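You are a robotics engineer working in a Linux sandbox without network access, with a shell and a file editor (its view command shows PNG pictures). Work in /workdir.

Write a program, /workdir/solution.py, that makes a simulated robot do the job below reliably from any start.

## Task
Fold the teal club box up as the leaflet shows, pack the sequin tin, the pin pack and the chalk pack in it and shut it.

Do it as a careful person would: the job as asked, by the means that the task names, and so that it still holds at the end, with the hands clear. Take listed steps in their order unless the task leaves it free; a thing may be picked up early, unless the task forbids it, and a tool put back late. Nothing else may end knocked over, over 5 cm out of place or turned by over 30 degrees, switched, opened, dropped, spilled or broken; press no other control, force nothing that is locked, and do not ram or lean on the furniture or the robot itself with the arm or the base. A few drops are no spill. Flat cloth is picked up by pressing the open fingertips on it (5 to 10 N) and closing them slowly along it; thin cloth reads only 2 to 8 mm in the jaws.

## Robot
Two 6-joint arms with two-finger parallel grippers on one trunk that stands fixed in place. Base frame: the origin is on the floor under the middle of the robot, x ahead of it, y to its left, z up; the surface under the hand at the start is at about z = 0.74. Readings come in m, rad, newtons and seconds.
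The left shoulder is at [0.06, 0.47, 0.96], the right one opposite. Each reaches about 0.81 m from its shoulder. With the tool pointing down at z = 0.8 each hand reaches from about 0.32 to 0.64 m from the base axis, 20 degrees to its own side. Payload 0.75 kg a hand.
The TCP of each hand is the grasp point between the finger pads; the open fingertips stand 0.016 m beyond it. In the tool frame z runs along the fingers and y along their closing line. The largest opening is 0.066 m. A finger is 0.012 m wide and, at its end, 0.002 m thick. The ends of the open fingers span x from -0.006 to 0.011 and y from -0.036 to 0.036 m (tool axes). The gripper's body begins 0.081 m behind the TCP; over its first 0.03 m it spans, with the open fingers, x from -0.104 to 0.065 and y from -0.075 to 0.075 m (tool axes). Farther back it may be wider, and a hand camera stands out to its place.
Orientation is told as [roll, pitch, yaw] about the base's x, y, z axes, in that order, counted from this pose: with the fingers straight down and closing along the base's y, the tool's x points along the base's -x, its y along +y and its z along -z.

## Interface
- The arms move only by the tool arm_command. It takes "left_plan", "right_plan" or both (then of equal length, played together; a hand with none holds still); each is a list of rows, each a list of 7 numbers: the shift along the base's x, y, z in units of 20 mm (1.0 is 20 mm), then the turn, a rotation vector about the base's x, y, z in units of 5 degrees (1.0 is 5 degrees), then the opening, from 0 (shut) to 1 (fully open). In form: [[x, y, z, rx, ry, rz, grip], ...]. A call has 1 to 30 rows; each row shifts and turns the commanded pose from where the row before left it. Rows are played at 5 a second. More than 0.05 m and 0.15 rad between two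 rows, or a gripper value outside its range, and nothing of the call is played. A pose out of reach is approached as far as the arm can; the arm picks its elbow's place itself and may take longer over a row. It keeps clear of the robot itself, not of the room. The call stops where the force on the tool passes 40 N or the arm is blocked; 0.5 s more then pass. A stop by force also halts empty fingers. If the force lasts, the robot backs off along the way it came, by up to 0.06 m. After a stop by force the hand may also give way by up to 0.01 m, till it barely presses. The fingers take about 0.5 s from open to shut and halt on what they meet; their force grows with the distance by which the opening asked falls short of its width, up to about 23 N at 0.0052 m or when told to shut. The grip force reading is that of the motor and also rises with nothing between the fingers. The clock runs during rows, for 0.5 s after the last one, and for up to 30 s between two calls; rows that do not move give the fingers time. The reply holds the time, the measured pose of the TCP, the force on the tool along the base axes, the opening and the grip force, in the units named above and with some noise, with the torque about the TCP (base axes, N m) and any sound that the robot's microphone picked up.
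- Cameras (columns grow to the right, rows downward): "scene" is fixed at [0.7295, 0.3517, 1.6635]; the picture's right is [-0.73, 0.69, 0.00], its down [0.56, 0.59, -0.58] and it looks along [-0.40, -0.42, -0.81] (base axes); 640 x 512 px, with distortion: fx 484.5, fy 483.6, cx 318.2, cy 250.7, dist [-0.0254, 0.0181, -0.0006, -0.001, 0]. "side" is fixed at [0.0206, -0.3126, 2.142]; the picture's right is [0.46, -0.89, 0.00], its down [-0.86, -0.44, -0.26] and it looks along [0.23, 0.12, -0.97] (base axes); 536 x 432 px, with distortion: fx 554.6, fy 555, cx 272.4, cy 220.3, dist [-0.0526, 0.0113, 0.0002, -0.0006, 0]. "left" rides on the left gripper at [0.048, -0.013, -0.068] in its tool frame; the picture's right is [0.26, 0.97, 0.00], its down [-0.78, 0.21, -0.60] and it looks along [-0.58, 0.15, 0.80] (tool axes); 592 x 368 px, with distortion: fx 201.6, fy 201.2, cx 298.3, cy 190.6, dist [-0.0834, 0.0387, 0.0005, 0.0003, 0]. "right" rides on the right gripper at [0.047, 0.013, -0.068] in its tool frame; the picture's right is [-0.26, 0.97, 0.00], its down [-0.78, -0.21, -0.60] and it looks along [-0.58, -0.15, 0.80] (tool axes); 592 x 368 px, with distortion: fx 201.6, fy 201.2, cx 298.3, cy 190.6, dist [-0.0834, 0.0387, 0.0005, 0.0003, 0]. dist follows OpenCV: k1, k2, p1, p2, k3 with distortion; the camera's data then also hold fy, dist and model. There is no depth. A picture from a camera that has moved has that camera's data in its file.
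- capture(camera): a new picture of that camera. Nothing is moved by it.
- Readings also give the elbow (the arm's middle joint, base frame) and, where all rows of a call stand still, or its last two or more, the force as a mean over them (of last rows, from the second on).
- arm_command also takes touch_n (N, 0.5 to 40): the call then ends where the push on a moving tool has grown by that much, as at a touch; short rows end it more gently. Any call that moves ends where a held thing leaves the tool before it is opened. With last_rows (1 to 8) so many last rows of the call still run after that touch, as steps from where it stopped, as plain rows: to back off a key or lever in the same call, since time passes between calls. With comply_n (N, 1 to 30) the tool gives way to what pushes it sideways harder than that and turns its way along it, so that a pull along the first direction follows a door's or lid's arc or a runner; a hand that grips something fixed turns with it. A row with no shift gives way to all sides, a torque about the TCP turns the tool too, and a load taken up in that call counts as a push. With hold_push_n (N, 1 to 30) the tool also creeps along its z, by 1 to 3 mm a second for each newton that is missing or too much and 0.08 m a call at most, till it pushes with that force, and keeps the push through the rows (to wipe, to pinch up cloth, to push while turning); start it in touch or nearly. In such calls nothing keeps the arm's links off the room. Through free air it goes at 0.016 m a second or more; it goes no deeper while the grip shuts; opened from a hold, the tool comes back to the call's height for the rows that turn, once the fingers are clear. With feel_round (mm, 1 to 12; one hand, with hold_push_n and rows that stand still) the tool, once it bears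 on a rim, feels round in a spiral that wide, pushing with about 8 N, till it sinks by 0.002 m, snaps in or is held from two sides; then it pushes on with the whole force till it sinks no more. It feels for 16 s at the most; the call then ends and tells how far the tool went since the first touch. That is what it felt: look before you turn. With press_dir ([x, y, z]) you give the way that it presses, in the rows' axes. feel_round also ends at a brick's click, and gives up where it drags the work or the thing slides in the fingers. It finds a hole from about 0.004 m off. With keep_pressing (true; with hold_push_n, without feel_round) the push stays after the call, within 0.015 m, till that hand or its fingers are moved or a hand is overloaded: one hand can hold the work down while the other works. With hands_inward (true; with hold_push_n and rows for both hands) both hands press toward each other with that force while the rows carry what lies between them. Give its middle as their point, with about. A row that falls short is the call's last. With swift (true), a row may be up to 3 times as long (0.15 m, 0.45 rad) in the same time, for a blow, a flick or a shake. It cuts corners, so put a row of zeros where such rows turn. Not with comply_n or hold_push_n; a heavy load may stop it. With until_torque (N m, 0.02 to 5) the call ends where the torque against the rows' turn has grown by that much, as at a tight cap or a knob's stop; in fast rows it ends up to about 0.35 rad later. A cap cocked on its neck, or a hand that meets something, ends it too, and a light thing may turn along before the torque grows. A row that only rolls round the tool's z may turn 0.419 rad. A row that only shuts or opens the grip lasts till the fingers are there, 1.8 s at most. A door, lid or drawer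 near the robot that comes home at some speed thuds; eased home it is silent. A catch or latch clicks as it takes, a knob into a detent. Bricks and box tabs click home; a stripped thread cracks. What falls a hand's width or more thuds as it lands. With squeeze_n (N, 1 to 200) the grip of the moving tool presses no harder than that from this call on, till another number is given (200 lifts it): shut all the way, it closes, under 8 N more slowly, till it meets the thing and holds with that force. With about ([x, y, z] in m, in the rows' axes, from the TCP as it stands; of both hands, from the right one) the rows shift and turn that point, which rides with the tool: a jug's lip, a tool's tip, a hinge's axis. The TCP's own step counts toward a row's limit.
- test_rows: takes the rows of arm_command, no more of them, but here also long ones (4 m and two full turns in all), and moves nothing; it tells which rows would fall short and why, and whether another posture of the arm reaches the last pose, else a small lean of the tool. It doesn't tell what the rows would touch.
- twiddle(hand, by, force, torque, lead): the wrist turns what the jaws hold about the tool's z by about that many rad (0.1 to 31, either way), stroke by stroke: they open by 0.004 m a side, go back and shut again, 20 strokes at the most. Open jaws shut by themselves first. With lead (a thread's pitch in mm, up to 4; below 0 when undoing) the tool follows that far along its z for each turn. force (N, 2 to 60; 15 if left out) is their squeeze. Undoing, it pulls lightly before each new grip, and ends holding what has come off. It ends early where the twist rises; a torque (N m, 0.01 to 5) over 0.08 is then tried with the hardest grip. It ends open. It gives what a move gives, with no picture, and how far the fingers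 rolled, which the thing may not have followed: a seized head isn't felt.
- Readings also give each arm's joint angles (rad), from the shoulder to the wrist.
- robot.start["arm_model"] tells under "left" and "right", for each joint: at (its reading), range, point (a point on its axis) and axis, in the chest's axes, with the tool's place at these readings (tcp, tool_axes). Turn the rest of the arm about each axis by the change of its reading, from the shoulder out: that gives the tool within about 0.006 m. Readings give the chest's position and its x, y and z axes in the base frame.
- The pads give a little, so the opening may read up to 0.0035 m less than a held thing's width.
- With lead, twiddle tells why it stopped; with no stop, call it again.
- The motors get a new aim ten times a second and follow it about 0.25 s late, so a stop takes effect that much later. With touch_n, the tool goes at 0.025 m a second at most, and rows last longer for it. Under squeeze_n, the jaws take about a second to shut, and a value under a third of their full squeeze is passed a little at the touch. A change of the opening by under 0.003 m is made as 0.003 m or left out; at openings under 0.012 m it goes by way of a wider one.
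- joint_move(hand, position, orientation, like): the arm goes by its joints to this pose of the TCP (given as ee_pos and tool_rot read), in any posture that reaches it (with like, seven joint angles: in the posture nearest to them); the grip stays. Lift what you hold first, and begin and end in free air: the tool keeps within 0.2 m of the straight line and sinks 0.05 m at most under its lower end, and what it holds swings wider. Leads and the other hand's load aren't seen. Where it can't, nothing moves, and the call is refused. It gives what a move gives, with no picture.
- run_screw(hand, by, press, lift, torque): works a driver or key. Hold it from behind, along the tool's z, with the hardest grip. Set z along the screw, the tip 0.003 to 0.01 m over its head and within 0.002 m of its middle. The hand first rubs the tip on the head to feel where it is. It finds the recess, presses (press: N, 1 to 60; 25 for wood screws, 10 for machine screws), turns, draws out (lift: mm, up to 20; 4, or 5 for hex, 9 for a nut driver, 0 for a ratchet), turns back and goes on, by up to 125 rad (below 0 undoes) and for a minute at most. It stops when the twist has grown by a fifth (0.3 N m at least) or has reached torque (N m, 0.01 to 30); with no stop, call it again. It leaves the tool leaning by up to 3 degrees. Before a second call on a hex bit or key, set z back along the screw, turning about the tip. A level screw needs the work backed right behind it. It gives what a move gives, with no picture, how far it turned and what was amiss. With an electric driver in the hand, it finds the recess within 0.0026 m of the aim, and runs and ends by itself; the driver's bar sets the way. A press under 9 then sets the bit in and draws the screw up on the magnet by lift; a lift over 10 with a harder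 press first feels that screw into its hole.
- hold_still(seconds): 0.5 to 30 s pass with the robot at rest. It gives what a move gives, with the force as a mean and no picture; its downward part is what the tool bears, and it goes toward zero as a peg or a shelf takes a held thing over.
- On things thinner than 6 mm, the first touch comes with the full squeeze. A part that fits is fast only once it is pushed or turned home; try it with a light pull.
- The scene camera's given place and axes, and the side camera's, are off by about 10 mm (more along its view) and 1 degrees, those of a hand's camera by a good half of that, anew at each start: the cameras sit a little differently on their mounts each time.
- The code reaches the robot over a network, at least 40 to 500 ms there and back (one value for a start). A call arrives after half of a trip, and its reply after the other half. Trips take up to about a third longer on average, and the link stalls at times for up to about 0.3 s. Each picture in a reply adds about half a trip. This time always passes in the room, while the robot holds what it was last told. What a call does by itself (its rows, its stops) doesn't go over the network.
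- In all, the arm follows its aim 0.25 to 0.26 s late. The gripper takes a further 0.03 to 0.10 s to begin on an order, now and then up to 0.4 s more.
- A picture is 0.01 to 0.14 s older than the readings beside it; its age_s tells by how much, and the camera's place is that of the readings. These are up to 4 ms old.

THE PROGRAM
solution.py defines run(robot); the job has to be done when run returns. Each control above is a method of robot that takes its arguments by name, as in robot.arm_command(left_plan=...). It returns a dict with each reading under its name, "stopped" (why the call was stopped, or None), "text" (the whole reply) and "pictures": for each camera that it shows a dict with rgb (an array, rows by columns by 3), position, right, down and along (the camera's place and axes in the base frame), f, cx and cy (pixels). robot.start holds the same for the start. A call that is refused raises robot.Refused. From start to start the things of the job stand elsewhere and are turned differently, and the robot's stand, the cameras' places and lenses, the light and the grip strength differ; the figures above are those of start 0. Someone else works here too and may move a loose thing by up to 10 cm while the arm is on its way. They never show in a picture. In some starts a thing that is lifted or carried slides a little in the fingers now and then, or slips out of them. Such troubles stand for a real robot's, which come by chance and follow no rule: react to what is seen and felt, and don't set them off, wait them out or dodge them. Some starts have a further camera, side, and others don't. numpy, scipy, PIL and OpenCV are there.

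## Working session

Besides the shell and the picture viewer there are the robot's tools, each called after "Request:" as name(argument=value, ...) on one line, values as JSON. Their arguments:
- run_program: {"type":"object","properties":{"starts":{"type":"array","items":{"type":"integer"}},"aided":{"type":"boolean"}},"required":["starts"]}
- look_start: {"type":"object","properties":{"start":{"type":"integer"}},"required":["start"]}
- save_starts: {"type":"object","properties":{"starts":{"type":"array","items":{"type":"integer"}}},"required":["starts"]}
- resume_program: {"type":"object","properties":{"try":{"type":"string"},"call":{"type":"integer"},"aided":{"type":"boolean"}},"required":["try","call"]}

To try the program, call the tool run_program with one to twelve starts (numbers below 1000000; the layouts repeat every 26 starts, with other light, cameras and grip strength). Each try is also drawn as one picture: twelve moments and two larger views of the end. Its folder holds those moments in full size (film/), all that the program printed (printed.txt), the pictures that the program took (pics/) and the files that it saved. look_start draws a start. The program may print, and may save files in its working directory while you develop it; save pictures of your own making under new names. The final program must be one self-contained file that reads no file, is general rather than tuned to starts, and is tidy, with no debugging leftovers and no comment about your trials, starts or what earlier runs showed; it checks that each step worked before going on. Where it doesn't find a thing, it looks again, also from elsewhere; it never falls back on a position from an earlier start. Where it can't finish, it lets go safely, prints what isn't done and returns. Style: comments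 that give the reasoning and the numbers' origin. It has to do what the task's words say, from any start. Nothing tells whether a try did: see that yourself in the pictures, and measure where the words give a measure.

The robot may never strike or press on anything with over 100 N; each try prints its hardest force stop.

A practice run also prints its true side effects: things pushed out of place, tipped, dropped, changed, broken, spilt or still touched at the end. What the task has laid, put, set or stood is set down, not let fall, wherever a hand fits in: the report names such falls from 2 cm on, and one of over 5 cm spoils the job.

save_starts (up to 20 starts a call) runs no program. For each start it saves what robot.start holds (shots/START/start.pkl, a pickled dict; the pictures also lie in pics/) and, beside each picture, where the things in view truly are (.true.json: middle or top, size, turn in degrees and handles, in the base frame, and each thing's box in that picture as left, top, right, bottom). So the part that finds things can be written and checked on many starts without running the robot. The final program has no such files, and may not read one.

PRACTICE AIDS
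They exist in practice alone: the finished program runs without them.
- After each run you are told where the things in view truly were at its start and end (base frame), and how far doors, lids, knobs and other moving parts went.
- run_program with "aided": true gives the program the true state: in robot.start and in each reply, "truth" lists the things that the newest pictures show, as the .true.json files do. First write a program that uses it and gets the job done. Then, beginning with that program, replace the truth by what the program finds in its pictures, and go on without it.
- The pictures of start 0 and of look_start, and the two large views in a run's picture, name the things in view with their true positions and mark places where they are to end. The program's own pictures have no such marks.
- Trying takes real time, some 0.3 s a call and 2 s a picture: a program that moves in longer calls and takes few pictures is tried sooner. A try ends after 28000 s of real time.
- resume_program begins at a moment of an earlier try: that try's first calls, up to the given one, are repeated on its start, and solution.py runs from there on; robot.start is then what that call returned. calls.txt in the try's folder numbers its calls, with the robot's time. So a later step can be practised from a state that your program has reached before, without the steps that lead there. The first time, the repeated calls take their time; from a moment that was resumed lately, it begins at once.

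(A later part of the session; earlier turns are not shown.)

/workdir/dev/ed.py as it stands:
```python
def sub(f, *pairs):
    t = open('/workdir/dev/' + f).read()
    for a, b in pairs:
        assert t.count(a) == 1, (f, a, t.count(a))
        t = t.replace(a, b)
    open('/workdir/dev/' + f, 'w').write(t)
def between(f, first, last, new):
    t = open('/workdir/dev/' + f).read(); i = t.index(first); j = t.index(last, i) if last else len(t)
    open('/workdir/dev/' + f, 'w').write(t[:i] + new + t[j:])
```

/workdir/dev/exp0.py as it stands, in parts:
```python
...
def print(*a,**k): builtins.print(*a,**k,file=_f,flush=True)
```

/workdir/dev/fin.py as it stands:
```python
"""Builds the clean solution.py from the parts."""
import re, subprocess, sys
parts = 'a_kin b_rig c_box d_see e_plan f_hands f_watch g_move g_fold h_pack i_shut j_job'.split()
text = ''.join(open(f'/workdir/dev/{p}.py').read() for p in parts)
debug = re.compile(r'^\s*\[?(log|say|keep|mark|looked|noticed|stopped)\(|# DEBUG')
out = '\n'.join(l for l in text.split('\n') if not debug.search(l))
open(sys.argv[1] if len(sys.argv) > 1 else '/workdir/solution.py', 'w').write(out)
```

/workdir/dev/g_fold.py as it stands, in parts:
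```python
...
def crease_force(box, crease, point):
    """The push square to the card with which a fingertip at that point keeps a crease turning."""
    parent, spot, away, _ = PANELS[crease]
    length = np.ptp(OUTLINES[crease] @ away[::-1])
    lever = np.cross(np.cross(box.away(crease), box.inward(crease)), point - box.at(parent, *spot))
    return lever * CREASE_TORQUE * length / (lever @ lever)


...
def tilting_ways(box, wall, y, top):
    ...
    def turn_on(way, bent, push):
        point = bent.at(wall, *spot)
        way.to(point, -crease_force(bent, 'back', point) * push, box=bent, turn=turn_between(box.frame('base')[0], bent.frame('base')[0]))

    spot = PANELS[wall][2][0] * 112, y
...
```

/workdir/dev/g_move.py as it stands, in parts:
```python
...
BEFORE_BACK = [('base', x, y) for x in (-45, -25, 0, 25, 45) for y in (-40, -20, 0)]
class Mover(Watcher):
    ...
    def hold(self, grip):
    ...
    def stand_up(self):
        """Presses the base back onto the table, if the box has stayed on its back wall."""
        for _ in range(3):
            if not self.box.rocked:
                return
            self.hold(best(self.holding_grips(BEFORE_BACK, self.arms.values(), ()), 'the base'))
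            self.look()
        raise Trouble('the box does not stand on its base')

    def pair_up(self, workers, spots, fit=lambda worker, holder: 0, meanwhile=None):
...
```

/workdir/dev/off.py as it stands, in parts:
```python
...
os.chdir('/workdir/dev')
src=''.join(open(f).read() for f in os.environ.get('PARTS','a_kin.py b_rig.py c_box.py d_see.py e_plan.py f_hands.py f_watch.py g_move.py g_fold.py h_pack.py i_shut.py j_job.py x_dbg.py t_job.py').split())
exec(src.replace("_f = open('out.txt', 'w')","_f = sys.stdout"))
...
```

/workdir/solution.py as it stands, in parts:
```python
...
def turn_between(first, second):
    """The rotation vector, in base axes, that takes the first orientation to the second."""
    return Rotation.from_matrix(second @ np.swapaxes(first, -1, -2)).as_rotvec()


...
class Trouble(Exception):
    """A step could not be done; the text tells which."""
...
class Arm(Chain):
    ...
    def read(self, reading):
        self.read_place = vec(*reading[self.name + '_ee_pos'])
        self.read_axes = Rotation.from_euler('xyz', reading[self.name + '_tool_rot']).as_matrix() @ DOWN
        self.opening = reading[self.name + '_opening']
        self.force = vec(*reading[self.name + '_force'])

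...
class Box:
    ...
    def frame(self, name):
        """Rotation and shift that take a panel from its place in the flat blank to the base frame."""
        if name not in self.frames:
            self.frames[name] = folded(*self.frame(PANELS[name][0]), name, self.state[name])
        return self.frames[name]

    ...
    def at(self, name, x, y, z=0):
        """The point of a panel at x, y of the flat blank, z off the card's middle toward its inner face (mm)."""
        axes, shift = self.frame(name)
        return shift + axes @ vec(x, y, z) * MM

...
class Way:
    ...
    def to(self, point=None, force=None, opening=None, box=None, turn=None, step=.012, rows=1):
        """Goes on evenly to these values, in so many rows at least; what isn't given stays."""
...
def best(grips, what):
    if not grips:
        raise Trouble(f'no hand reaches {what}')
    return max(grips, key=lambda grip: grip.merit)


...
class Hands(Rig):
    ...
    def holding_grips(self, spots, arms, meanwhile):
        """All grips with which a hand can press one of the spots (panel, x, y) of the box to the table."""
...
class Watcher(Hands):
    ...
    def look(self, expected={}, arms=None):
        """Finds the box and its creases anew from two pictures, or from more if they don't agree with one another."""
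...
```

```bash
cd /workdir/dev; python3 - <<'EOF'
from ed import *
sub('g_fold.py',("""        point = bent.at(wall, *spot)
        way.to(point, -crease_force(bent, 'back', point) * push, box=bent, turn=turn_between(box.frame('base')[0], bent.frame('base')[0]))
""","""        point, turn = bent.at(wall, *spot), turn_between(box.frame('base')[0], bent.frame('base')[0])
        way.to(point, -crease_force(bent, 'back', point) * push, box=bent, turn=turn)
"""))
sub('g_move.py',("""            if not self.box.rocked:
                return
            self.hold(best(self.holding_grips(BEFORE_BACK, self.arms.values(), ()), 'the base'))
            self.look()
        raise Trouble('the box does not stand on its base')
""","""            if self.box.rocked:
                self.hold(best(self.holding_grips(BEFORE_BACK, self.arms.values(), ()), 'the base'))
                self.look()
        if self.box.rocked:
            raise Trouble('the box does not stand on its base')
"""))
EOF
python3 fin.py; python3 lint.py ../solution.py; python3 -c "
import ast;ast.parse(open('/workdir/solution.py').read())
import runpy; g=runpy.run_path('/workdir/solution.py'); print(g['run'])"; awk '{ if (length($0)>132) print FNR": "length($0) }' ../solution.py; cp ../solution.py old/final_089.py
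```

```text
unused run 2324
<function run at 0x7f36667de700>
```

Request:
run_program(starts=[1083,1084,1085,1086,1087,1088,1089,1090,1091,1092,1093,1094])

```text
start 1083: the program ran to its end; ended at 1735 s after 636 calls; force stops 0; side effects: none; picture: runs/089_start1083/film.png
truly, at the start (base frame, m): teal club box middle [0.478, -0.173, 0.741], turned 28.0 degrees; sequin tin middle [0.408, -0.541, 0.75], turned 129.0 degrees; teal club box inside top [0.477, -0.171, 0.743], turned 28.0 degrees; pin pack middle [0.579, -0.518, 0.75], turned -174.0 degrees; chalk pack middle [0.451, 0.25, 0.749], turned -149.0 degrees; teal club box left lid wing middle [0.292, -0.034, 0.741], turned to 0.0 degrees (shut 90.0, open 0.0); teal club box lid middle [0.382, 0.01, 0.741], turned to -0.0 degrees (shut 90.0, open 0.0); teal club box lid flap middle [0.337, 0.095, 0.741], turned to 0.0 degrees (shut 90.0, open 0.0); teal club box left back ear middle [0.331, -0.131, 0.741], turned to 0.0 degrees (shut 90.0, open 0.0); teal club box back wall middle [0.429, -0.079, 0.741], turned to -0.0 degrees (shut 90.0, open 0.0); teal club box left front ear middle [0.43, -0.319, 0.741], turned to -0.0 degrees (shut 90.0, open 0.0); teal club box left side middle [0.38, -0.224, 0.741], turned to 0.0 degrees (shut 90.0, open 0.0); teal club box right lid wing middle [0.469, 0.059, 0.741], turned to 0.0 degrees (shut 90.0, open 0.0); teal club box right back ear middle [0.527, -0.028, 0.741], turned to 0.0 degrees (shut 90.0, open 0.0); teal club box front wall middle [0.527, -0.266, 0.741], turned to -0.0 degrees (shut 90.0, open 0.0); teal club box wall top middle [0.54, -0.291, 0.741], turned to -0.0 degrees (shut 90.0, open 0.0)
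truly, at the end (base frame, m): teal club box middle [0.4, -0.003, 0.741], turned 4.0 degrees; teal club box inside top [0.4, -0.001, 0.743], turned 4.0 degrees; pin pack middle [0.431, 0.024, 0.753], turned -176.0 degrees; chalk pack middle [0.41, -0.032, 0.752], turned 4.0 degrees; white lead middle [0.48, 0.503, 0.743]; teal club box wall top middle [0.406, -0.081, 0.79], turned to 80.2 degrees (shut 90.0, open 0.0); teal club box left front ear middle [0.349, -0.086, 0.766], turned to 89.6 degrees (shut 90.0, open 0.0); teal club box front wall middle [0.406, -0.085, 0.766], turned to 89.5 degrees (shut 90.0, open 0.0); teal club box inner wall middle [0.406, -0.078, 0.767], turned to 98.8 degrees (shut 90.0, open 0.0); teal club box back wall middle [0.394, 0.079, 0.766], turned to 87.6 degrees (shut 90.0, open 0.0); teal club box left back ear middle [0.335, 0.071, 0.766], turned to 89.4 degrees (shut 90.0, open 0.0); teal club box lid flap middle [0.406, -0.073, 0.763], turned to 84.9 degrees (shut 90.0, open 0.0); teal club box right front ear middle [0.463, -0.077, 0.766], turned to 89.6 degrees (shut 90.0, open 0.0); teal club box right back ear middle [0.454, 0.079, 0.766], turned to 89.6 degrees (shut 90.0, open 0.0); teal club box left side middle [0.314, -0.01, 0.766], turned to 89.7 degrees (shut 90.0, open 0.0); teal club box left lid wing middle [0.321, -0.004, 0.768], turned to 99.7 degrees (shut 90.0, open 0.0)
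truly, parts that move: teal club box left lid wing turns from 90 (shut) to 0 (open) degrees: 0 at the start, -0.6 to 171.7 on the way, 99.7 at the end; teal club box lid turns from 90 (shut) to 0 (open) degrees: -0 at the start, -0 to 94.9 on the way, 94.9 at the end; teal club box lid flap turns from 90 (shut) to 0 (open) degrees: 0 at the start, 0 to 121.6 on the way, 84.9 at the end; teal club box left back ear turns from 90 (shut) to 0 (open) degrees: 0 at the start, -49 to 156.9 on the way, 89.4 at the end; teal club box back wall turns from 90 (shut) to 0 (open) degrees: -0 at the start, -0.8 to 90.5 on the way, 87.6 at the end; teal club box left front ear turns from 90 (shut) to 0 (open) degrees: -0 at the start, -49 to 146.4 on the way, 89.6 at the end; teal club box left side turns from 90 (shut) to 0 (open) degrees: 0 at the start, 0 to 151.8 on the way, 89.7 at the end; teal club box right lid wing turns from 90 (shut) to 0 (open) degrees: 0 at the start, 0 to 156.1 on the way, 91.1 at the end
Looking again, since the chalk pack is not gripped across its width.
Looking again, since the fingertip slipped over the edge.
Looking again, since the fingertip slipped over the edge.
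The box is folded, packed and shut.

start 1084: the program ran to its end; ended at 1469 s after 570 calls; force stops 0; side effects: none; picture: runs/089_start1084/film.png
truly, at the start (base frame, m): teal club box middle [0.384, -0.129, 0.741], turned -34.0 degrees; sequin tin middle [0.358, -0.469, 0.75], turned 83.0 degrees; teal club box inside top [0.385, -0.128, 0.743], turned -34.0 degrees; pin pack middle [0.577, -0.511, 0.75], turned 0.0 degrees; chalk pack middle [0.432, 0.224, 0.749], turned 64.0 degrees; teal club box left back ear middle [0.353, 0.02, 0.741], turned to 0.0 degrees (shut 90.0, open 0.0); teal club box left side middle [0.293, -0.067, 0.741], turned to 0.0 degrees (shut 90.0, open 0.0); teal club box back wall middle [0.444, -0.042, 0.741], turned to -0.0 degrees (shut 90.0, open 0.0); teal club box left lid wing middle [0.42, 0.1, 0.741], turned to 0.0 degrees (shut 90.0, open 0.0); teal club box inner wall middle [0.294, -0.262, 0.741], turned to 0.0 degrees (shut 90.0, open 0.0); teal club box wall top middle [0.309, -0.239, 0.741], turned to -0.0 degrees (shut 90.0, open 0.0); teal club box front wall middle [0.325, -0.217, 0.741], turned to -0.0 degrees (shut 90.0, open 0.0); teal club box right front ear middle [0.415, -0.281, 0.741], turned to -0.0 degrees (shut 90.0, open 0.0); teal club box lid middle [0.501, 0.041, 0.741], turned to 0.0 degrees (shut 90.0, open 0.0); teal club box left front ear middle [0.232, -0.156, 0.741], turned to -0.0 degrees (shut 90.0, open 0.0); teal club box right back ear middle [0.535, -0.105, 0.741], turned to 0.0 degrees (shut 90.0, open 0.0)
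truly, at the end (base frame, m): teal club box middle [0.4, -0.011, 0.741], turned 2.0 degrees; sequin tin middle [0.36, 0.01, 0.753], turned -176.0 degrees; teal club box inside top [0.4, -0.01, 0.743], turned 2.0 degrees; pin pack middle [0.435, 0.015, 0.753], turned 1.0 degrees; chalk pack middle [0.401, -0.038, 0.752], turned 2.0 degrees; white lead middle [0.38, 0.503, 0.743]; white plug middle [0.359, 0.599, 0.746], turned 0.0 degrees; white plug middle [0.401, 0.599, 0.746], turned 0.0 degrees; teal club box wall top middle [0.402, -0.09, 0.79], turned to 80.7 degrees (shut 90.0, open 0.0); teal club box left front ear middle [0.345, -0.091, 0.766], turned to 89.6 degrees (shut 90.0, open 0.0); teal club box front wall middle [0.402, -0.093, 0.766], turned to 89.5 degrees (shut 90.0, open 0.0); teal club box inner wall middle [0.402, -0.086, 0.767], turned to 98.4 degrees (shut 90.0, open 0.0); teal club box lid flap middle [0.402, -0.081, 0.763], turned to 84.8 degrees (shut 90.0, open 0.0); teal club box left back ear middle [0.338, 0.065, 0.765], turned to 89.4 degrees (shut 90.0, open 0.0); teal club box back wall middle [0.397, 0.071, 0.766], turned to 87.5 degrees (shut 90.0, open 0.0); teal club box right front ear middle [0.459, -0.088, 0.765], turned to 89.6 degrees (shut 90.0, open 0.0)
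truly, parts that move: teal club box left back ear turns from 90 (shut) to 0 (open) degrees: 0 at the start, -50.4 to 161.1 on the way, 89.4 at the end; teal club box left side turns from 90 (shut) to 0 (open) degrees: 0 at the start, 0 to 152.2 on the way, 89.9 at the end; teal club box back wall turns from 90 (shut) to 0 (open) degrees: -0 at the start, -0.7 to 90.6 on the way, 87.5 at the end; teal club box left lid wing turns from 90 (shut) to 0 (open) degrees: 0 at the start, 0 to 155.4 on the way, 89.9 at the end; teal club box inner wall turns from 90 (shut) to 0 (open) degrees: 0 at the start, 0 to 110.4 on the way, 98.4 at the end; teal club box wall top turns from 90 (shut) to 0 (open) degrees: -0 at the start, -0 to 98.3 on the way, 80.7 at the end; teal club box front wall turns from 90 (shut) to 0 (open) degrees: -0 at the start, -0 to 93 on the way, 89.5 at the end; teal club box right front ear turns from 90 (shut) to 0 (open) degrees: -0 at the start, -55.1 to 135.3 on the way, 89.6 at the end
The box is folded, packed and shut.

start 1085: the program ran to its end; ended at 1459 s after 561 calls; force stops 0; side effects: none; picture: runs/089_start1085/film.png
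truly, at the start (base frame, m): teal club box middle [0.452, -0.049, 0.741], turned -152.0 degrees; sequin tin middle [0.41, -0.432, 0.75], turned 52.0 degrees; teal club box inside top [0.453, -0.051, 0.743], turned -152.0 degrees; pin pack middle [0.37, -0.29, 0.75], turned -133.0 degrees; chalk pack middle [0.614, 0.24, 0.749], turned 87.0 degrees; teal club box inner wall middle [0.376, 0.092, 0.741], turned to 0.0 degrees (shut 90.0, open 0.0); teal club box wall top middle [0.389, 0.068, 0.741], turned to -0.0 degrees (shut 90.0, open 0.0); teal club box front wall middle [0.402, 0.044, 0.741], turned to -0.0 degrees (shut 90.0, open 0.0); teal club box right front ear middle [0.304, -0.006, 0.741], turned to -0.0 degrees (shut 90.0, open 0.0); teal club box left front ear middle [0.499, 0.098, 0.741], turned to -0.0 degrees (shut 90.0, open 0.0); teal club box right side middle [0.354, -0.101, 0.741], turned to 0.0 degrees (shut 90.0, open 0.0); teal club box right lid wing middle [0.462, -0.281, 0.741], turned to 0.0 degrees (shut 90.0, open 0.0); teal club box left side middle [0.549, 0.003, 0.741], turned to 0.0 degrees (shut 90.0, open 0.0); teal club box right back ear middle [0.404, -0.194, 0.741], turned to 0.0 degrees (shut 90.0, open 0.0); teal club box lid middle [0.549, -0.231, 0.741], turned to 0.0 degrees (shut 90.0, open 0.0); teal club box back wall middle [0.502, -0.142, 0.741], turned to -0.0 degrees (shut 90.0, open 0.0)
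truly, at the end (base frame, m): teal club box middle [0.406, 0.0, 0.741], turned 176.0 degrees; teal club box inside top [0.406, -0.002, 0.743], turned 176.0 degrees; pin pack middle [0.436, -0.027, 0.753], turned -4.0 degrees; chalk pack middle [0.403, 0.031, 0.752], turned 176.0 degrees; white lead middle [0.43, 0.453, 0.743]; white plug middle [0.409, 0.549, 0.746], turned 0.0 degrees; white plug middle [0.451, 0.549, 0.746], turned 0.0 degrees; teal club box wall top middle [0.411, 0.078, 0.79], turned to 80.8 degrees (shut 90.0, open 0.0); teal club box right front ear middle [0.354, 0.082, 0.766], turned to 89.6 degrees (shut 90.0, open 0.0); teal club box front wall middle [0.412, 0.082, 0.766], turned to 89.5 degrees (shut 90.0, open 0.0); teal club box inner wall middle [0.411, 0.074, 0.767], turned to 98.2 degrees (shut 90.0, open 0.0); teal club box back wall middle [0.4, -0.083, 0.766], turned to 87.5 degrees (shut 90.0, open 0.0); teal club box right back ear middle [0.341, -0.074, 0.765], turned to 89.4 degrees (shut 90.0, open 0.0); teal club box lid flap middle [0.411, 0.07, 0.763], turned to 84.8 degrees (shut 90.0, open 0.0); teal club box left front ear middle [0.469, 0.074, 0.766], turned to 89.6 degrees (shut 90.0, open 0.0); teal club box left back ear middle [0.46, -0.082, 0.766], turned to 89.4 degrees (shut 90.0, open 0.0)
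truly, parts that move: teal club box inner wall turns from 90 (shut) to 0 (open) degrees: 0 at the start, -0.3 to 109.3 on the way, 98.2 at the end; teal club box wall top turns from 90 (shut) to 0 (open) degrees: -0 at the start, -0 to 97.8 on the way, 80.8 at the end; teal club box front wall turns from 90 (shut) to 0 (open) degrees: -0 at the start, -0 to 95.1 on the way, 89.5 at the end; teal club box right front ear turns from 90 (shut) to 0 (open) degrees: -0 at the start, -44.2 to 149.6 on the way, 89.6 at the end; teal club box left front ear turns from 90 (shut) to 0 (open) degrees: -0 at the start, -34.5 to 143.1 on the way, 89.6 at the end; teal club box right side turns from 90 (shut) to 0 (open) degrees: 0 at the start, 0 to 150.5 on the way, 89.9 at the end; teal club box right lid wing turns from 90 (shut) to 0 (open) degrees: 0 at the start, 0 to 159.4 on the way, 92.3 at the end; teal club box left side turns from 90 (shut) to 0 (open) degrees: 0 at the start, 0 to 148.2 on the way, 89.9 at the end
The box is folded, packed and shut.

start 1086: the program ran to its end; ended at 1512 s after 569 calls; force stops 0; side effects: none; picture: runs/089_start1086/film.png
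truly, at the start (base frame, m): teal club box middle [0.484, -0.12, 0.741], turned 14.0 degrees; sequin tin middle [0.404, -0.396, 0.75], turned 79.0 degrees; teal club box inside top [0.483, -0.118, 0.743], turned 14.0 degrees; pin pack middle [0.462, -0.482, 0.75], turned -162.0 degrees; chalk pack middle [0.511, 0.246, 0.749], turned -18.0 degrees; teal club box left lid wing middle [0.335, 0.058, 0.741], turned to 0.0 degrees (shut 90.0, open 0.0); teal club box left back ear middle [0.351, -0.045, 0.741], turned to 0.0 degrees (shut 90.0, open 0.0); teal club box lid middle [0.433, 0.08, 0.741], turned to 0.0 degrees (shut 90.0, open 0.0); teal club box back wall middle [0.458, -0.018, 0.741], turned to -0.0 degrees (shut 90.0, open 0.0); teal club box left side middle [0.376, -0.147, 0.741], turned to 0.0 degrees (shut 90.0, open 0.0); teal club box lid flap middle [0.409, 0.173, 0.741], turned to 0.0 degrees (shut 90.0, open 0.0); teal club box right lid wing middle [0.529, 0.108, 0.741], turned to 0.0 degrees (shut 90.0, open 0.0); teal club box right back ear middle [0.565, 0.009, 0.741], turned to 0.0 degrees (shut 90.0, open 0.0); teal club box left front ear middle [0.403, -0.251, 0.741], turned to -0.0 degrees (shut 90.0, open 0.0); teal club box front wall middle [0.51, -0.223, 0.741], turned to -0.0 degrees (shut 90.0, open 0.0); teal club box right side middle [0.591, -0.093, 0.741], turned to 0.0 degrees (shut 90.0, open 0.0)
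truly, at the end (base frame, m): teal club box middle [0.4, -0.005, 0.741], turned 2.0 degrees; sequin tin middle [0.364, 0.018, 0.753], turned -178.0 degrees; teal club box inside top [0.4, -0.003, 0.743], turned 2.0 degrees; pin pack middle [0.43, 0.021, 0.753], turned 2.0 degrees; chalk pack middle [0.402, -0.031, 0.752], turned -177.0 degrees; white lead middle [0.43, 0.503, 0.743]; teal club box wall top middle [0.403, -0.083, 0.79], turned to 80.5 degrees (shut 90.0, open 0.0); teal club box left front ear middle [0.345, -0.085, 0.766], turned to 89.6 degrees (shut 90.0, open 0.0); teal club box front wall middle [0.403, -0.086, 0.766], turned to 89.5 degrees (shut 90.0, open 0.0); teal club box inner wall middle [0.402, -0.079, 0.767], turned to 98.6 degrees (shut 90.0, open 0.0); teal club box left back ear middle [0.337, 0.072, 0.765], turned to 89.4 degrees (shut 90.0, open 0.0); teal club box back wall middle [0.397, 0.078, 0.766], turned to 87.5 degrees (shut 90.0, open 0.0); teal club box lid flap middle [0.402, -0.075, 0.763], turned to 84.8 degrees (shut 90.0, open 0.0); teal club box right front ear middle [0.46, -0.081, 0.766], turned to 89.6 degrees (shut 90.0, open 0.0); teal club box right back ear middle [0.457, 0.076, 0.766], turned to 89.4 degrees (shut 90.0, open 0.0); teal club box left side middle [0.313, -0.008, 0.766], turned to 90.0 degrees (shut 90.0, open 0.0)
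truly, parts that move: teal club box left lid wing turns from 90 (shut) to 0 (open) degrees: 0 at the start, 0 to 156.5 on the way, 91.3 at the end; teal club box left back ear turns from 90 (shut) to 0 (open) degrees: 0 at the start, -40.5 to 156.6 on the way, 89.4 at the end; teal club box lid turns from 90 (shut) to 0 (open) degrees: 0 at the start, -0.7 to 94.9 on the way, 94.9 at the end; teal club box back wall turns from 90 (shut) to 0 (open) degrees: -0 at the start, -1 to 90.6 on the way, 87.5 at the end; teal club box left side turns from 90 (shut) to 0 (open) degrees: 0 at the start, 0 to 149.6 on the way, 90 at the end; teal club box lid flap turns from 90 (shut) to 0 (open) degrees: 0 at the start, 0 to 122.5 on the way, 84.8 at the end; teal club box right lid wing turns from 90 (shut) to 0 (open) degrees: 0 at the start, 0 to 161.6 on the way, 93.7 at the end; teal club box right back ear turns from 90 (shut) to 0 (open) degrees: 0 at the start, -33.8 to 168.9 on the way, 89.4 at the end
The box is folded, packed and shut.

start 1087: the program ran to its end; ended at 1668 s after 657 calls; force stops 0; side effects: none; picture: runs/089_start1087/film.png
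truly, at the start (base frame, m): teal club box middle [0.516, -0.18, 0.741], turned 12.0 degrees; sequin tin middle [0.595, -0.446, 0.75], turned -40.0 degrees; teal club box inside top [0.516, -0.178, 0.743], turned 12.0 degrees; pin pack middle [0.384, -0.461, 0.75], turned 176.0 degrees; chalk pack middle [0.522, 0.271, 0.749], turned -13.0 degrees; teal club box left lid wing middle [0.375, 0.004, 0.741], turned to 0.0 degrees (shut 90.0, open 0.0); teal club box left front ear middle [0.43, -0.308, 0.741], turned to -0.0 degrees (shut 90.0, open 0.0); teal club box left back ear middle [0.386, -0.1, 0.741], turned to 0.0 degrees (shut 90.0, open 0.0); teal club box left side middle [0.408, -0.203, 0.741], turned to 0.0 degrees (shut 90.0, open 0.0); teal club box lid middle [0.474, 0.022, 0.741], turned to 0.0 degrees (shut 90.0, open 0.0); teal club box lid flap middle [0.454, 0.116, 0.741], turned to 0.0 degrees (shut 90.0, open 0.0); teal club box back wall middle [0.494, -0.076, 0.741], turned to -0.0 degrees (shut 90.0, open 0.0); teal club box front wall middle [0.538, -0.283, 0.741], turned to -0.0 degrees (shut 90.0, open 0.0); teal club box wall top middle [0.544, -0.31, 0.741], turned to -0.0 degrees (shut 90.0, open 0.0); teal club box inner wall middle [0.549, -0.336, 0.741], turned to 0.0 degrees (shut 90.0, open 0.0); teal club box right lid wing middle [0.571, 0.046, 0.741], turned to 0.0 degrees (shut 90.0, open 0.0)
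truly, at the end (base frame, m): teal club box middle [0.401, -0.006, 0.741], turned 3.0 degrees; sequin tin middle [0.365, 0.014, 0.753], turned 3.0 degrees; teal club box inside top [0.401, -0.005, 0.743], turned 3.0 degrees; pin pack middle [0.436, 0.022, 0.753], turned 4.0 degrees; chalk pack middle [0.403, -0.035, 0.752], turned -177.0 degrees; white lead middle [0.48, 0.503, 0.743]; white plug middle [0.459, 0.599, 0.746], turned 0.0 degrees; white plug middle [0.501, 0.599, 0.746], turned 0.0 degrees; teal club box wall top middle [0.406, -0.085, 0.79], turned to 80.8 degrees (shut 90.0, open 0.0); teal club box left front ear middle [0.348, -0.088, 0.766], turned to 89.6 degrees (shut 90.0, open 0.0); teal club box front wall middle [0.406, -0.088, 0.766], turned to 89.5 degrees (shut 90.0, open 0.0); teal club box inner wall middle [0.405, -0.081, 0.767], turned to 98.3 degrees (shut 90.0, open 0.0); teal club box back wall middle [0.396, 0.076, 0.766], turned to 87.5 degrees (shut 90.0, open 0.0); teal club box left back ear middle [0.337, 0.069, 0.765], turned to 89.4 degrees (shut 90.0, open 0.0); teal club box lid flap middle [0.405, -0.076, 0.763], turned to 84.8 degrees (shut 90.0, open 0.0); teal club box right front ear middle [0.463, -0.081, 0.766], turned to 89.6 degrees (shut 90.0, open 0.0)
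truly, parts that move: teal club box left lid wing turns from 90 (shut) to 0 (open) degrees: 0 at the start, -0.1 to 154.8 on the way, 89.1 at the end; teal club box left front ear turns from 90 (shut) to 0 (open) degrees: -0 at the start, -36.9 to 146.4 on the way, 89.6 at the end; teal club box left back ear turns from 90 (shut) to 0 (open) degrees: 0 at the start, -36.8 to 156.5 on the way, 89.4 at the end; teal club box left side turns from 90 (shut) to 0 (open) degrees: 0 at the start, 0 to 148.7 on the way, 89.9 at the end; teal club box lid turns from 90 (shut) to 0 (open) degrees: 0 at the start, -0.6 to 94.9 on the way, 94.9 at the end; teal club box lid flap turns from 90 (shut) to 0 (open) degrees: 0 at the start, 0 to 116.8 on the way, 84.8 at the end; teal club box back wall turns from 90 (shut) to 0 (open) degrees: -0 at the start, -0.3 to 90.6 on the way, 87.5 at the end; teal club box front wall turns from 90 (shut) to 0 (open) degrees: -0 at the start, -0.1 to 94.1 on the way, 89.5 at the end
Looking again, since the fingertip slipped over the edge.
Looking again, since the fingertip slipped over the edge.
The box is folded, packed and shut.

start 1088: the program ran to its end; ended at 1612 s after 558 calls; force stops 0; side effects: none; picture: runs/089_start1088/film.png
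truly, at the start (base frame, m): teal club box middle [0.42, -0.209, 0.741], turned -10.0 degrees; sequin tin middle [0.451, -0.476, 0.75], turned -163.0 degrees; teal club box inside top [0.42, -0.208, 0.743], turned -10.0 degrees; pin pack middle [0.539, -0.426, 0.75], turned 174.0 degrees; chalk pack middle [0.355, 0.224, 0.749], turned 108.0 degrees; teal club box left back ear middle [0.329, -0.087, 0.741], turned to 0.0 degrees (shut 90.0, open 0.0); teal club box left lid wing middle [0.356, 0.014, 0.741], turned to 0.0 degrees (shut 90.0, open 0.0); teal club box inner wall middle [0.393, -0.367, 0.741], turned to 0.0 degrees (shut 90.0, open 0.0); teal club box wall top middle [0.398, -0.34, 0.741], turned to -0.0 degrees (shut 90.0, open 0.0); teal club box left side middle [0.311, -0.191, 0.741], turned to 0.0 degrees (shut 90.0, open 0.0); teal club box lid middle [0.455, -0.006, 0.741], turned to 0.0 degrees (shut 90.0, open 0.0); teal club box back wall middle [0.438, -0.105, 0.741], turned to -0.0 degrees (shut 90.0, open 0.0); teal club box front wall middle [0.402, -0.313, 0.741], turned to -0.0 degrees (shut 90.0, open 0.0); teal club box left front ear middle [0.293, -0.297, 0.741], turned to -0.0 degrees (shut 90.0, open 0.0); teal club box right front ear middle [0.511, -0.334, 0.741], turned to -0.0 degrees (shut 90.0, open 0.0); teal club box lid flap middle [0.471, 0.089, 0.741], turned to 0.0 degrees (shut 90.0, open 0.0)
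truly, at the end (base frame, m): teal club box middle [0.409, 0.002, 0.741], turned 4.0 degrees; sequin tin middle [0.367, 0.018, 0.753], turned 3.0 degrees; teal club box inside top [0.409, 0.004, 0.743], turned 4.0 degrees; pin pack middle [0.44, 0.027, 0.753], turned -176.0 degrees; chalk pack middle [0.406, -0.026, 0.752], turned -176.0 degrees; white lead middle [0.43, 0.453, 0.743]; white plug middle [0.409, 0.549, 0.746], turned 0.0 degrees; white plug middle [0.451, 0.549, 0.746], turned 0.0 degrees; teal club box wall top middle [0.415, -0.076, 0.79], turned to 80.7 degrees (shut 90.0, open 0.0); teal club box left front ear middle [0.358, -0.08, 0.765], turned to 89.6 degrees (shut 90.0, open 0.0); teal club box front wall middle [0.415, -0.08, 0.766], turned to 89.5 degrees (shut 90.0, open 0.0); teal club box inner wall middle [0.415, -0.073, 0.767], turned to 98.3 degrees (shut 90.0, open 0.0); teal club box back wall middle [0.404, 0.084, 0.766], turned to 87.5 degrees (shut 90.0, open 0.0); teal club box left back ear middle [0.345, 0.076, 0.765], turned to 89.4 degrees (shut 90.0, open 0.0); teal club box lid flap middle [0.414, -0.068, 0.763], turned to 84.8 degrees (shut 90.0, open 0.0); teal club box right front ear middle [0.472, -0.072, 0.766], turned to 89.6 degrees (shut 90.0, open 0.0)
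truly, parts that move: teal club box left back ear turns from 90 (shut) to 0 (open) degrees: 0 at the start, -49.2 to 159 on the way, 89.4 at the end; teal club box left lid wing turns from 90 (shut) to 0 (open) degrees: 0 at the start, 0 to 157.7 on the way, 91.8 at the end; teal club box inner wall turns from 90 (shut) to 0 (open) degrees: 0 at the start, 0 to 109.4 on the way, 98.3 at the end; teal club box wall top turns from 90 (shut) to 0 (open) degrees: -0 at the start, -0 to 98.3 on the way, 80.7 at the end; teal club box left side turns from 90 (shut) to 0 (open) degrees: 0 at the start, 0 to 151.9 on the way, 90.1 at the end; teal club box lid turns from 90 (shut) to 0 (open) degrees: 0 at the start, -0.5 to 94.9 on the way, 94.9 at the end; teal club box back wall turns from 90 (shut) to 0 (open) degrees: -0 at the start, -1.1 to 90.6 on the way, 87.5 at the end; teal club box front wall turns from 90 (shut) to 0 (open) degrees: -0 at the start, -0 to 93.4 on the way, 89.5 at the end
The box is folded, packed and shut.

start 1089: the program ran to its end; ended at 1440 s after 555 calls; force stops 0; side effects: none; picture: runs/089_start1089/film.png
truly, at the start (base frame, m): teal club box middle [0.392, -0.147, 0.741], turned -6.0 degrees; sequin tin middle [0.558, -0.383, 0.75], turned -59.0 degrees; teal club box inside top [0.392, -0.145, 0.743], turned -6.0 degrees; pin pack middle [0.311, -0.419, 0.75], turned -86.0 degrees; chalk pack middle [0.303, 0.243, 0.749], turned -34.0 degrees; teal club box back wall middle [0.403, -0.042, 0.741], turned to -0.0 degrees (shut 90.0, open 0.0); teal club box left back ear middle [0.293, -0.031, 0.741], turned to 0.0 degrees (shut 90.0, open 0.0); teal club box lid middle [0.413, 0.058, 0.741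], turned to 0.0 degrees (shut 90.0, open 0.0); teal club box left lid wing middle [0.313, 0.072, 0.741], turned to 0.0 degrees (shut 90.0, open 0.0); teal club box inner wall middle [0.376, -0.306, 0.741], turned to 0.0 degrees (shut 90.0, open 0.0); teal club box left side middle [0.282, -0.136, 0.741], turned to 0.0 degrees (shut 90.0, open 0.0); teal club box wall top middle [0.378, -0.279, 0.741], turned to -0.0 degrees (shut 90.0, open 0.0); teal club box right lid wing middle [0.513, 0.051, 0.741], turned to 0.0 degrees (shut 90.0, open 0.0); teal club box lid flap middle [0.422, 0.154, 0.741], turned to 0.0 degrees (shut 90.0, open 0.0); teal club box right back ear middle [0.512, -0.053, 0.741], turned to 0.0 degrees (shut 90.0, open 0.0); teal club box front wall middle [0.381, -0.252, 0.741], turned to -0.0 degrees (shut 90.0, open 0.0)
truly, at the end (base frame, m): teal club box middle [0.403, -0.008, 0.741], turned 3.0 degrees; sequin tin middle [0.366, 0.009, 0.753], turned 0.0 degrees; teal club box inside top [0.403, -0.006, 0.743], turned 3.0 degrees; pin pack middle [0.436, 0.017, 0.753], turned 2.0 degrees; chalk pack middle [0.404, -0.038, 0.752], turned -177.0 degrees; white lead middle [0.38, 0.503, 0.743]; white plug middle [0.359, 0.599, 0.746], turned 0.0 degrees; white plug middle [0.401, 0.599, 0.746], turned 0.0 degrees; teal club box wall top middle [0.408, -0.086, 0.79], turned to 80.8 degrees (shut 90.0, open 0.0); teal club box left front ear middle [0.35, -0.09, 0.766], turned to 89.6 degrees (shut 90.0, open 0.0); teal club box front wall middle [0.408, -0.09, 0.766], turned to 89.5 degrees (shut 90.0, open 0.0); teal club box inner wall middle [0.407, -0.083, 0.767], turned to 98.2 degrees (shut 90.0, open 0.0); teal club box back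 wall middle [0.399, 0.074, 0.766], turned to 87.5 degrees (shut 90.0, open 0.0); teal club box left back ear middle [0.339, 0.067, 0.766], turned to 89.4 degrees (shut 90.0, open 0.0); teal club box lid flap middle [0.407, -0.078, 0.763], turned to 84.8 degrees (shut 90.0, open 0.0); teal club box right front ear middle [0.465, -0.083, 0.766], turned to 89.6 degrees (shut 90.0, open 0.0)
truly, parts that move: teal club box back wall turns from 90 (shut) to 0 (open) degrees: -0 at the start, -0.9 to 90.6 on the way, 87.5 at the end; teal club box left back ear turns from 90 (shut) to 0 (open) degrees: 0 at the start, -46 to 157.9 on the way, 89.4 at the end; teal club box lid turns from 90 (shut) to 0 (open) degrees: 0 at the start, -0.8 to 94.9 on the way, 94.9 at the end; teal club box left lid wing turns from 90 (shut) to 0 (open) degrees: 0 at the start, 0 to 156.5 on the way, 90.9 at the end; teal club box inner wall turns from 90 (shut) to 0 (open) degrees: 0 at the start, -0.5 to 111.1 on the way, 98.2 at the end; teal club box left side turns from 90 (shut) to 0 (open) degrees: 0 at the start, 0 to 151 on the way, 89.8 at the end; teal club box wall top turns from 90 (shut) to 0 (open) degrees: -0 at the start, -0 to 97.5 on the way, 80.8 at the end; teal club box right lid wing turns from 90 (shut) to 0 (open) degrees: 0 at the start, 0 to 156.2 on the way, 90.4 at the end
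The box is folded, packed and shut.

start 1090: the program ran to its end; ended at 1640 s after 629 calls; force stops 0; side effects: none; picture: runs/089_start1090/film.png
truly, at the start (base frame, m): teal club box middle [0.4, 0.003, 0.741], turned 179.0 degrees; sequin tin middle [0.29, -0.387, 0.75], turned 41.0 degrees; teal club box inside top [0.4, 0.001, 0.743], turned 179.0 degrees; pin pack middle [0.387, -0.433, 0.75], turned 92.0 degrees; chalk pack middle [0.501, 0.252, 0.749], turned 50.0 degrees; teal club box right side middle [0.289, 0.005, 0.741], turned to 0.0 degrees (shut 90.0, open 0.0); teal club box front wall middle [0.403, 0.109, 0.741], turned to -0.0 degrees (shut 90.0, open 0.0); teal club box right front ear middle [0.292, 0.113, 0.741], turned to -0.0 degrees (shut 90.0, open 0.0); teal club box wall top middle [0.403, 0.136, 0.741], turned to -0.0 degrees (shut 90.0, open 0.0); teal club box inner wall middle [0.404, 0.163, 0.741], turned to 0.0 degrees (shut 90.0, open 0.0); teal club box right lid wing middle [0.295, -0.204, 0.741], turned to 0.0 degrees (shut 90.0, open 0.0); teal club box lid middle [0.395, -0.203, 0.741], turned to 0.0 degrees (shut 90.0, open 0.0); teal club box back wall middle [0.398, -0.103, 0.741], turned to -0.0 degrees (shut 90.0, open 0.0); teal club box lid flap middle [0.393, -0.299, 0.741], turned to 0.0 degrees (shut 90.0, open 0.0); teal club box right back ear middle [0.287, -0.1, 0.741], turned to 0.0 degrees (shut 90.0, open 0.0); teal club box left side middle [0.511, 0.0, 0.741], turned to 0.0 degrees (shut 90.0, open 0.0)
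truly, at the end (base frame, m): teal club box middle [0.401, 0.004, 0.741], turned 177.0 degrees; sequin tin middle [0.364, -0.015, 0.753], turned 175.0 degrees; teal club box inside top [0.401, 0.003, 0.743], turned 177.0 degrees; pin pack middle [0.428, -0.027, 0.753], turned 177.0 degrees; chalk pack middle [0.4, 0.034, 0.752], turned -3.0 degrees; white lead middle [0.38, 0.503, 0.743]; white plug middle [0.359, 0.599, 0.746], turned 0.0 degrees; white plug middle [0.401, 0.599, 0.746], turned 0.0 degrees; teal club box wall top middle [0.405, 0.083, 0.79], turned to 80.1 degrees (shut 90.0, open 0.0); teal club box right front ear middle [0.348, 0.086, 0.766], turned to 89.6 degrees (shut 90.0, open 0.0); teal club box front wall middle [0.405, 0.086, 0.766], turned to 89.5 degrees (shut 90.0, open 0.0); teal club box inner wall middle [0.405, 0.079, 0.767], turned to 98.9 degrees (shut 90.0, open 0.0); teal club box back wall middle [0.397, -0.078, 0.766], turned to 87.5 degrees (shut 90.0, open 0.0); teal club box right back ear middle [0.337, -0.071, 0.765], turned to 89.4 degrees (shut 90.0, open 0.0); teal club box lid flap middle [0.405, 0.075, 0.763], turned to 84.8 degrees (shut 90.0, open 0.0); teal club box left front ear middle [0.463, 0.08, 0.766], turned to 89.6 degrees (shut 90.0, open 0.0)
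truly, parts that move: teal club box right side turns from 90 (shut) to 0 (open) degrees: 0 at the start, 0 to 152.2 on the way, 90 at the end; teal club box front wall turns from 90 (shut) to 0 (open) degrees: -0 at the start, -0 to 95.2 on the way, 89.5 at the end; teal club box right front ear turns from 90 (shut) to 0 (open) degrees: -0 at the start, -50.3 to 158.8 on the way, 89.6 at the end; teal club box wall top turns from 90 (shut) to 0 (open) degrees: -0 at the start, -0 to 98.2 on the way, 80.1 at the end; teal club box inner wall turns from 90 (shut) to 0 (open) degrees: 0 at the start, -0.5 to 110.9 on the way, 98.9 at the end; teal club box right lid wing turns from 90 (shut) to 0 (open) degrees: 0 at the start, 0 to 153.7 on the way, 89 at the end; teal club box lid turns from 90 (shut) to 0 (open) degrees: 0 at the start, -0.7 to 94.9 on the way, 94.9 at the end; teal club box back wall turns from 90 (shut) to 0 (open) degrees: -0 at the start, -1.1 to 90.5 on the way, 87.5 at the end
Looking again, since the chalk pack is not gripped across its width.
The box is folded, packed and shut.

start 1091: the program ran to its end; ended at 1721 s after 626 calls; force stops 1, the hardest at 43 N; side effects: none; picture: runs/089_start1091/film.png
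truly, at the start (base frame, m): teal club box middle [0.446, -0.133, 0.741], turned -8.0 degrees; sequin tin middle [0.51, -0.388, 0.75], turned 45.0 degrees; teal club box inside top [0.446, -0.132, 0.743], turned -8.0 degrees; pin pack middle [0.412, -0.476, 0.75], turned 164.0 degrees; chalk pack middle [0.398, 0.255, 0.749], turned 94.0 degrees; teal club box left back ear middle [0.351, -0.014, 0.741], turned to 0.0 degrees (shut 90.0, open 0.0); teal club box left lid wing middle [0.376, 0.088, 0.741], turned to 0.0 degrees (shut 90.0, open 0.0); teal club box back wall middle [0.461, -0.029, 0.741], turned to -0.0 degrees (shut 90.0, open 0.0); teal club box left side middle [0.336, -0.118, 0.741], turned to 0.0 degrees (shut 90.0, open 0.0); teal club box lid middle [0.475, 0.071, 0.741], turned to 0.0 degrees (shut 90.0, open 0.0); teal club box inner wall middle [0.423, -0.292, 0.741], turned to 0.0 degrees (shut 90.0, open 0.0); teal club box lid flap middle [0.488, 0.166, 0.741], turned to 0.0 degrees (shut 90.0, open 0.0); teal club box wall top middle [0.427, -0.265, 0.741], turned to -0.0 degrees (shut 90.0, open 0.0); teal club box front wall middle [0.431, -0.238, 0.741], turned to -0.0 degrees (shut 90.0, open 0.0); teal club box right back ear middle [0.57, -0.045, 0.741], turned to 0.0 degrees (shut 90.0, open 0.0); teal club box left front ear middle [0.321, -0.224, 0.741], turned to -0.0 degrees (shut 90.0, open 0.0)
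truly, at the end (base frame, m): teal club box middle [0.403, -0.01, 0.741], turned 2.0 degrees; sequin tin middle [0.365, 0.007, 0.753], turned 180.0 degrees; teal club box inside top [0.403, -0.008, 0.743], turned 2.0 degrees; chalk pack middle [0.41, -0.041, 0.752], turned 1.0 degrees; white lead middle [0.48, 0.503, 0.743]; white plug middle [0.459, 0.599, 0.746], turned 0.0 degrees; white plug middle [0.501, 0.599, 0.746], turned 0.0 degrees; teal club box wall top middle [0.406, -0.089, 0.79], turned to 81.0 degrees (shut 90.0, open 0.0); teal club box left front ear middle [0.349, -0.09, 0.766], turned to 89.6 degrees (shut 90.0, open 0.0); teal club box front wall middle [0.406, -0.092, 0.766], turned to 89.5 degrees (shut 90.0, open 0.0); teal club box inner wall middle [0.406, -0.085, 0.767], turned to 98.0 degrees (shut 90.0, open 0.0); teal club box lid flap middle [0.406, -0.08, 0.763], turned to 84.8 degrees (shut 90.0, open 0.0); teal club box left back ear middle [0.341, 0.066, 0.766], turned to 89.4 degrees (shut 90.0, open 0.0); teal club box back wall middle [0.401, 0.072, 0.766], turned to 87.6 degrees (shut 90.0, open 0.0); teal club box right front ear middle [0.463, -0.087, 0.765], turned to 89.6 degrees (shut 90.0, open 0.0); teal club box right back ear middle [0.46, 0.07, 0.765], turned to 90.1 degrees (shut 90.0, open 0.0)
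truly, parts that move: teal club box left back ear turns from 90 (shut) to 0 (open) degrees: 0 at the start, -48.7 to 156.3 on the way, 89.4 at the end; teal club box left lid wing turns from 90 (shut) to 0 (open) degrees: 0 at the start, -0.4 to 163.1 on the way, 94.7 at the end; teal club box back wall turns from 90 (shut) to 0 (open) degrees: -0 at the start, -1.2 to 90.6 on the way, 87.6 at the end; teal club box left side turns from 90 (shut) to 0 (open) degrees: 0 at the start, 0 to 151.7 on the way, 89.9 at the end; teal club box lid turns from 90 (shut) to 0 (open) degrees: 0 at the start, -0.5 to 94.9 on the way, 94.9 at the end; teal club box inner wall turns from 90 (shut) to 0 (open) degrees: 0 at the start, -0.2 to 110.7 on the way, 98 at the end; teal club box lid flap turns from 90 (shut) to 0 (open) degrees: 0 at the start, 0 to 121.3 on the way, 84.8 at the end; teal club box wall top turns from 90 (shut) to 0 (open) degrees: -0 at the start, -0 to 97.9 on the way, 81 at the end
Looking again, since the fingertip slipped over the edge.
Looking again, since the fingertip slipped over the edge.
Looking again, since a hand was stopped at its work.
The box is folded, packed and shut.

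start 1092: the program ran to its end; ended at 1657 s after 570 calls; force stops 0; side effects: none; picture: runs/089_start1092/film.png
truly, at the start (base frame, m): teal club box middle [0.395, -0.118, 0.741], turned -145.0 degrees; sequin tin middle [0.389, -0.507, 0.75], turned 45.0 degrees; teal club box inside top [0.395, -0.119, 0.743], turned -145.0 degrees; pin pack middle [0.337, -0.359, 0.75], turned 28.0 degrees; chalk pack middle [0.395, 0.308, 0.749], turned -115.0 degrees; teal club box inner wall middle [0.303, 0.014, 0.741], turned to 0.0 degrees (shut 90.0, open 0.0); teal club box wall top middle [0.319, -0.008, 0.741], turned to -0.0 degrees (shut 90.0, open 0.0); teal club box front wall middle [0.334, -0.031, 0.741], turned to -0.0 degrees (shut 90.0, open 0.0); teal club box right back ear middle [0.364, -0.267, 0.741], turned to 0.0 degrees (shut 90.0, open 0.0); teal club box right front ear middle [0.242, -0.092, 0.741], turned to -0.0 degrees (shut 90.0, open 0.0); teal club box right lid wing middle [0.431, -0.347, 0.741], turned to 0.0 degrees (shut 90.0, open 0.0); teal club box left front ear middle [0.424, 0.033, 0.741], turned to -0.0 degrees (shut 90.0, open 0.0); teal club box right side middle [0.304, -0.181, 0.741], turned to 0.0 degrees (shut 90.0, open 0.0); teal club box back wall middle [0.455, -0.205, 0.741], turned to -0.0 degrees (shut 90.0, open 0.0); teal club box lid middle [0.512, -0.287, 0.741], turned to 0.0 degrees (shut 90.0, open 0.0); teal club box left side middle [0.485, -0.055, 0.741], turned to 0.0 degrees (shut 90.0, open 0.0)
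truly, at the end (base frame, m): teal club box middle [0.404, 0.004, 0.741], turned 175.0 degrees; sequin tin middle [0.364, -0.017, 0.753], turned 176.0 degrees; teal club box inside top [0.404, 0.002, 0.743], turned 175.0 degrees; pin pack middle [0.432, -0.025, 0.753], turned 176.0 degrees; chalk pack middle [0.403, 0.032, 0.752], turned -6.0 degrees; white lead middle [0.38, 0.503, 0.743]; white plug middle [0.359, 0.599, 0.746], turned 0.0 degrees; teal club box wall top middle [0.411, 0.082, 0.79], turned to 81.0 degrees (shut 90.0, open 0.0); teal club box right front ear middle [0.353, 0.087, 0.766], turned to 89.6 degrees (shut 90.0, open 0.0); teal club box front wall middle [0.411, 0.085, 0.766], turned to 89.5 degrees (shut 90.0, open 0.0); teal club box inner wall middle [0.41, 0.078, 0.767], turned to 98.0 degrees (shut 90.0, open 0.0); teal club box back wall middle [0.398, -0.079, 0.766], turned to 87.5 degrees (shut 90.0, open 0.0); teal club box right back ear middle [0.339, -0.07, 0.766], turned to 89.4 degrees (shut 90.0, open 0.0); teal club box lid flap middle [0.41, 0.074, 0.763], turned to 84.8 degrees (shut 90.0, open 0.0); teal club box left front ear middle [0.468, 0.077, 0.766], turned to 89.6 degrees (shut 90.0, open 0.0); teal club box left back ear middle [0.458, -0.079, 0.766], turned to 89.4 degrees (shut 90.0, open 0.0)
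truly, parts that move: teal club box inner wall turns from 90 (shut) to 0 (open) degrees: 0 at the start, -0.6 to 109.6 on the way, 98 at the end; teal club box wall top turns from 90 (shut) to 0 (open) degrees: -0 at the start, -0 to 97.7 on the way, 81 at the end; teal club box front wall turns from 90 (shut) to 0 (open) degrees: -0 at the start, -0 to 95.1 on the way, 89.5 at the end; teal club box right back ear turns from 90 (shut) to 0 (open) degrees: 0 at the start, -33.3 to 157.2 on the way, 89.4 at the end; teal club box right front ear turns from 90 (shut) to 0 (open) degrees: -0 at the start, -33.4 to 147.9 on the way, 89.6 at the end; teal club box right lid wing turns from 90 (shut) to 0 (open) degrees: 0 at the start, 0 to 155.8 on the way, 90.9 at the end; teal club box left front ear turns from 90 (shut) to 0 (open) degrees: -0 at the start, -39.4 to 136.7 on the way, 89.6 at the end; teal club box right side turns from 90 (shut) to 0 (open) degrees: 0 at the start, 0 to 147.9 on the way, 89.9 at the end
The box is folded, packed and shut.

start 1093: the program ran to its end; ended at 1867 s after 652 calls; force stops 0; side effects: none; picture: runs/089_start1093/film.png
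truly, at the start (base frame, m): teal club box middle [0.538, -0.198, 0.741], turned 9.0 degrees; sequin tin middle [0.42, -0.394, 0.75], turned -15.0 degrees; teal club box inside top [0.538, -0.196, 0.743], turned 9.0 degrees; pin pack middle [0.389, -0.505, 0.75], turned 89.0 degrees; chalk pack middle [0.458, 0.257, 0.749], turned -173.0 degrees; teal club box left lid wing middle [0.408, -0.006, 0.741], turned to 0.0 degrees (shut 90.0, open 0.0); teal club box lid flap middle [0.493, 0.101, 0.741], turned to 0.0 degrees (shut 90.0, open 0.0); teal club box left back ear middle [0.413, -0.11, 0.741], turned to 0.0 degrees (shut 90.0, open 0.0); teal club box lid middle [0.508, 0.006, 0.741], turned to 0.0 degrees (shut 90.0, open 0.0); teal club box left front ear middle [0.445, -0.321, 0.741], turned to -0.0 degrees (shut 90.0, open 0.0); teal club box back wall middle [0.522, -0.093, 0.741], turned to -0.0 degrees (shut 90.0, open 0.0); teal club box left side middle [0.429, -0.214, 0.741], turned to 0.0 degrees (shut 90.0, open 0.0); teal club box right lid wing middle [0.606, 0.024, 0.741], turned to 0.0 degrees (shut 90.0, open 0.0); teal club box wall top middle [0.558, -0.33, 0.741], turned to -0.0 degrees (shut 90.0, open 0.0); teal club box inner wall middle [0.562, -0.356, 0.741], turned to 0.0 degrees (shut 90.0, open 0.0); teal club box front wall middle [0.554, -0.303, 0.741], turned to -0.0 degrees (shut 90.0, open 0.0)
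truly, at the end (base frame, m): teal club box middle [0.403, -0.006, 0.741], turned 3.0 degrees; sequin tin middle [0.365, 0.013, 0.753], turned 3.0 degrees; teal club box inside top [0.403, -0.004, 0.743], turned 3.0 degrees; chalk pack middle [0.408, -0.034, 0.752], turned 3.0 degrees; white lead middle [0.48, 0.503, 0.743]; white plug middle [0.459, 0.599, 0.746], turned 0.0 degrees; white plug middle [0.501, 0.599, 0.746], turned 0.0 degrees; teal club box wall top middle [0.407, -0.084, 0.79], turned to 80.4 degrees (shut 90.0, open 0.0); teal club box left front ear middle [0.349, -0.087, 0.766], turned to 89.6 degrees (shut 90.0, open 0.0); teal club box front wall middle [0.407, -0.088, 0.766], turned to 89.5 degrees (shut 90.0, open 0.0); teal club box inner wall middle [0.406, -0.081, 0.767], turned to 98.7 degrees (shut 90.0, open 0.0); teal club box back wall middle [0.399, 0.077, 0.766], turned to 87.6 degrees (shut 90.0, open 0.0); teal club box left back ear middle [0.339, 0.07, 0.766], turned to 89.4 degrees (shut 90.0, open 0.0); teal club box lid flap middle [0.406, -0.076, 0.763], turned to 84.8 degrees (shut 90.0, open 0.0); teal club box right front ear middle [0.464, -0.081, 0.766], turned to 89.6 degrees (shut 90.0, open 0.0); teal club box right back ear middle [0.458, 0.075, 0.765], turned to 89.8 degrees (shut 90.0, open 0.0)
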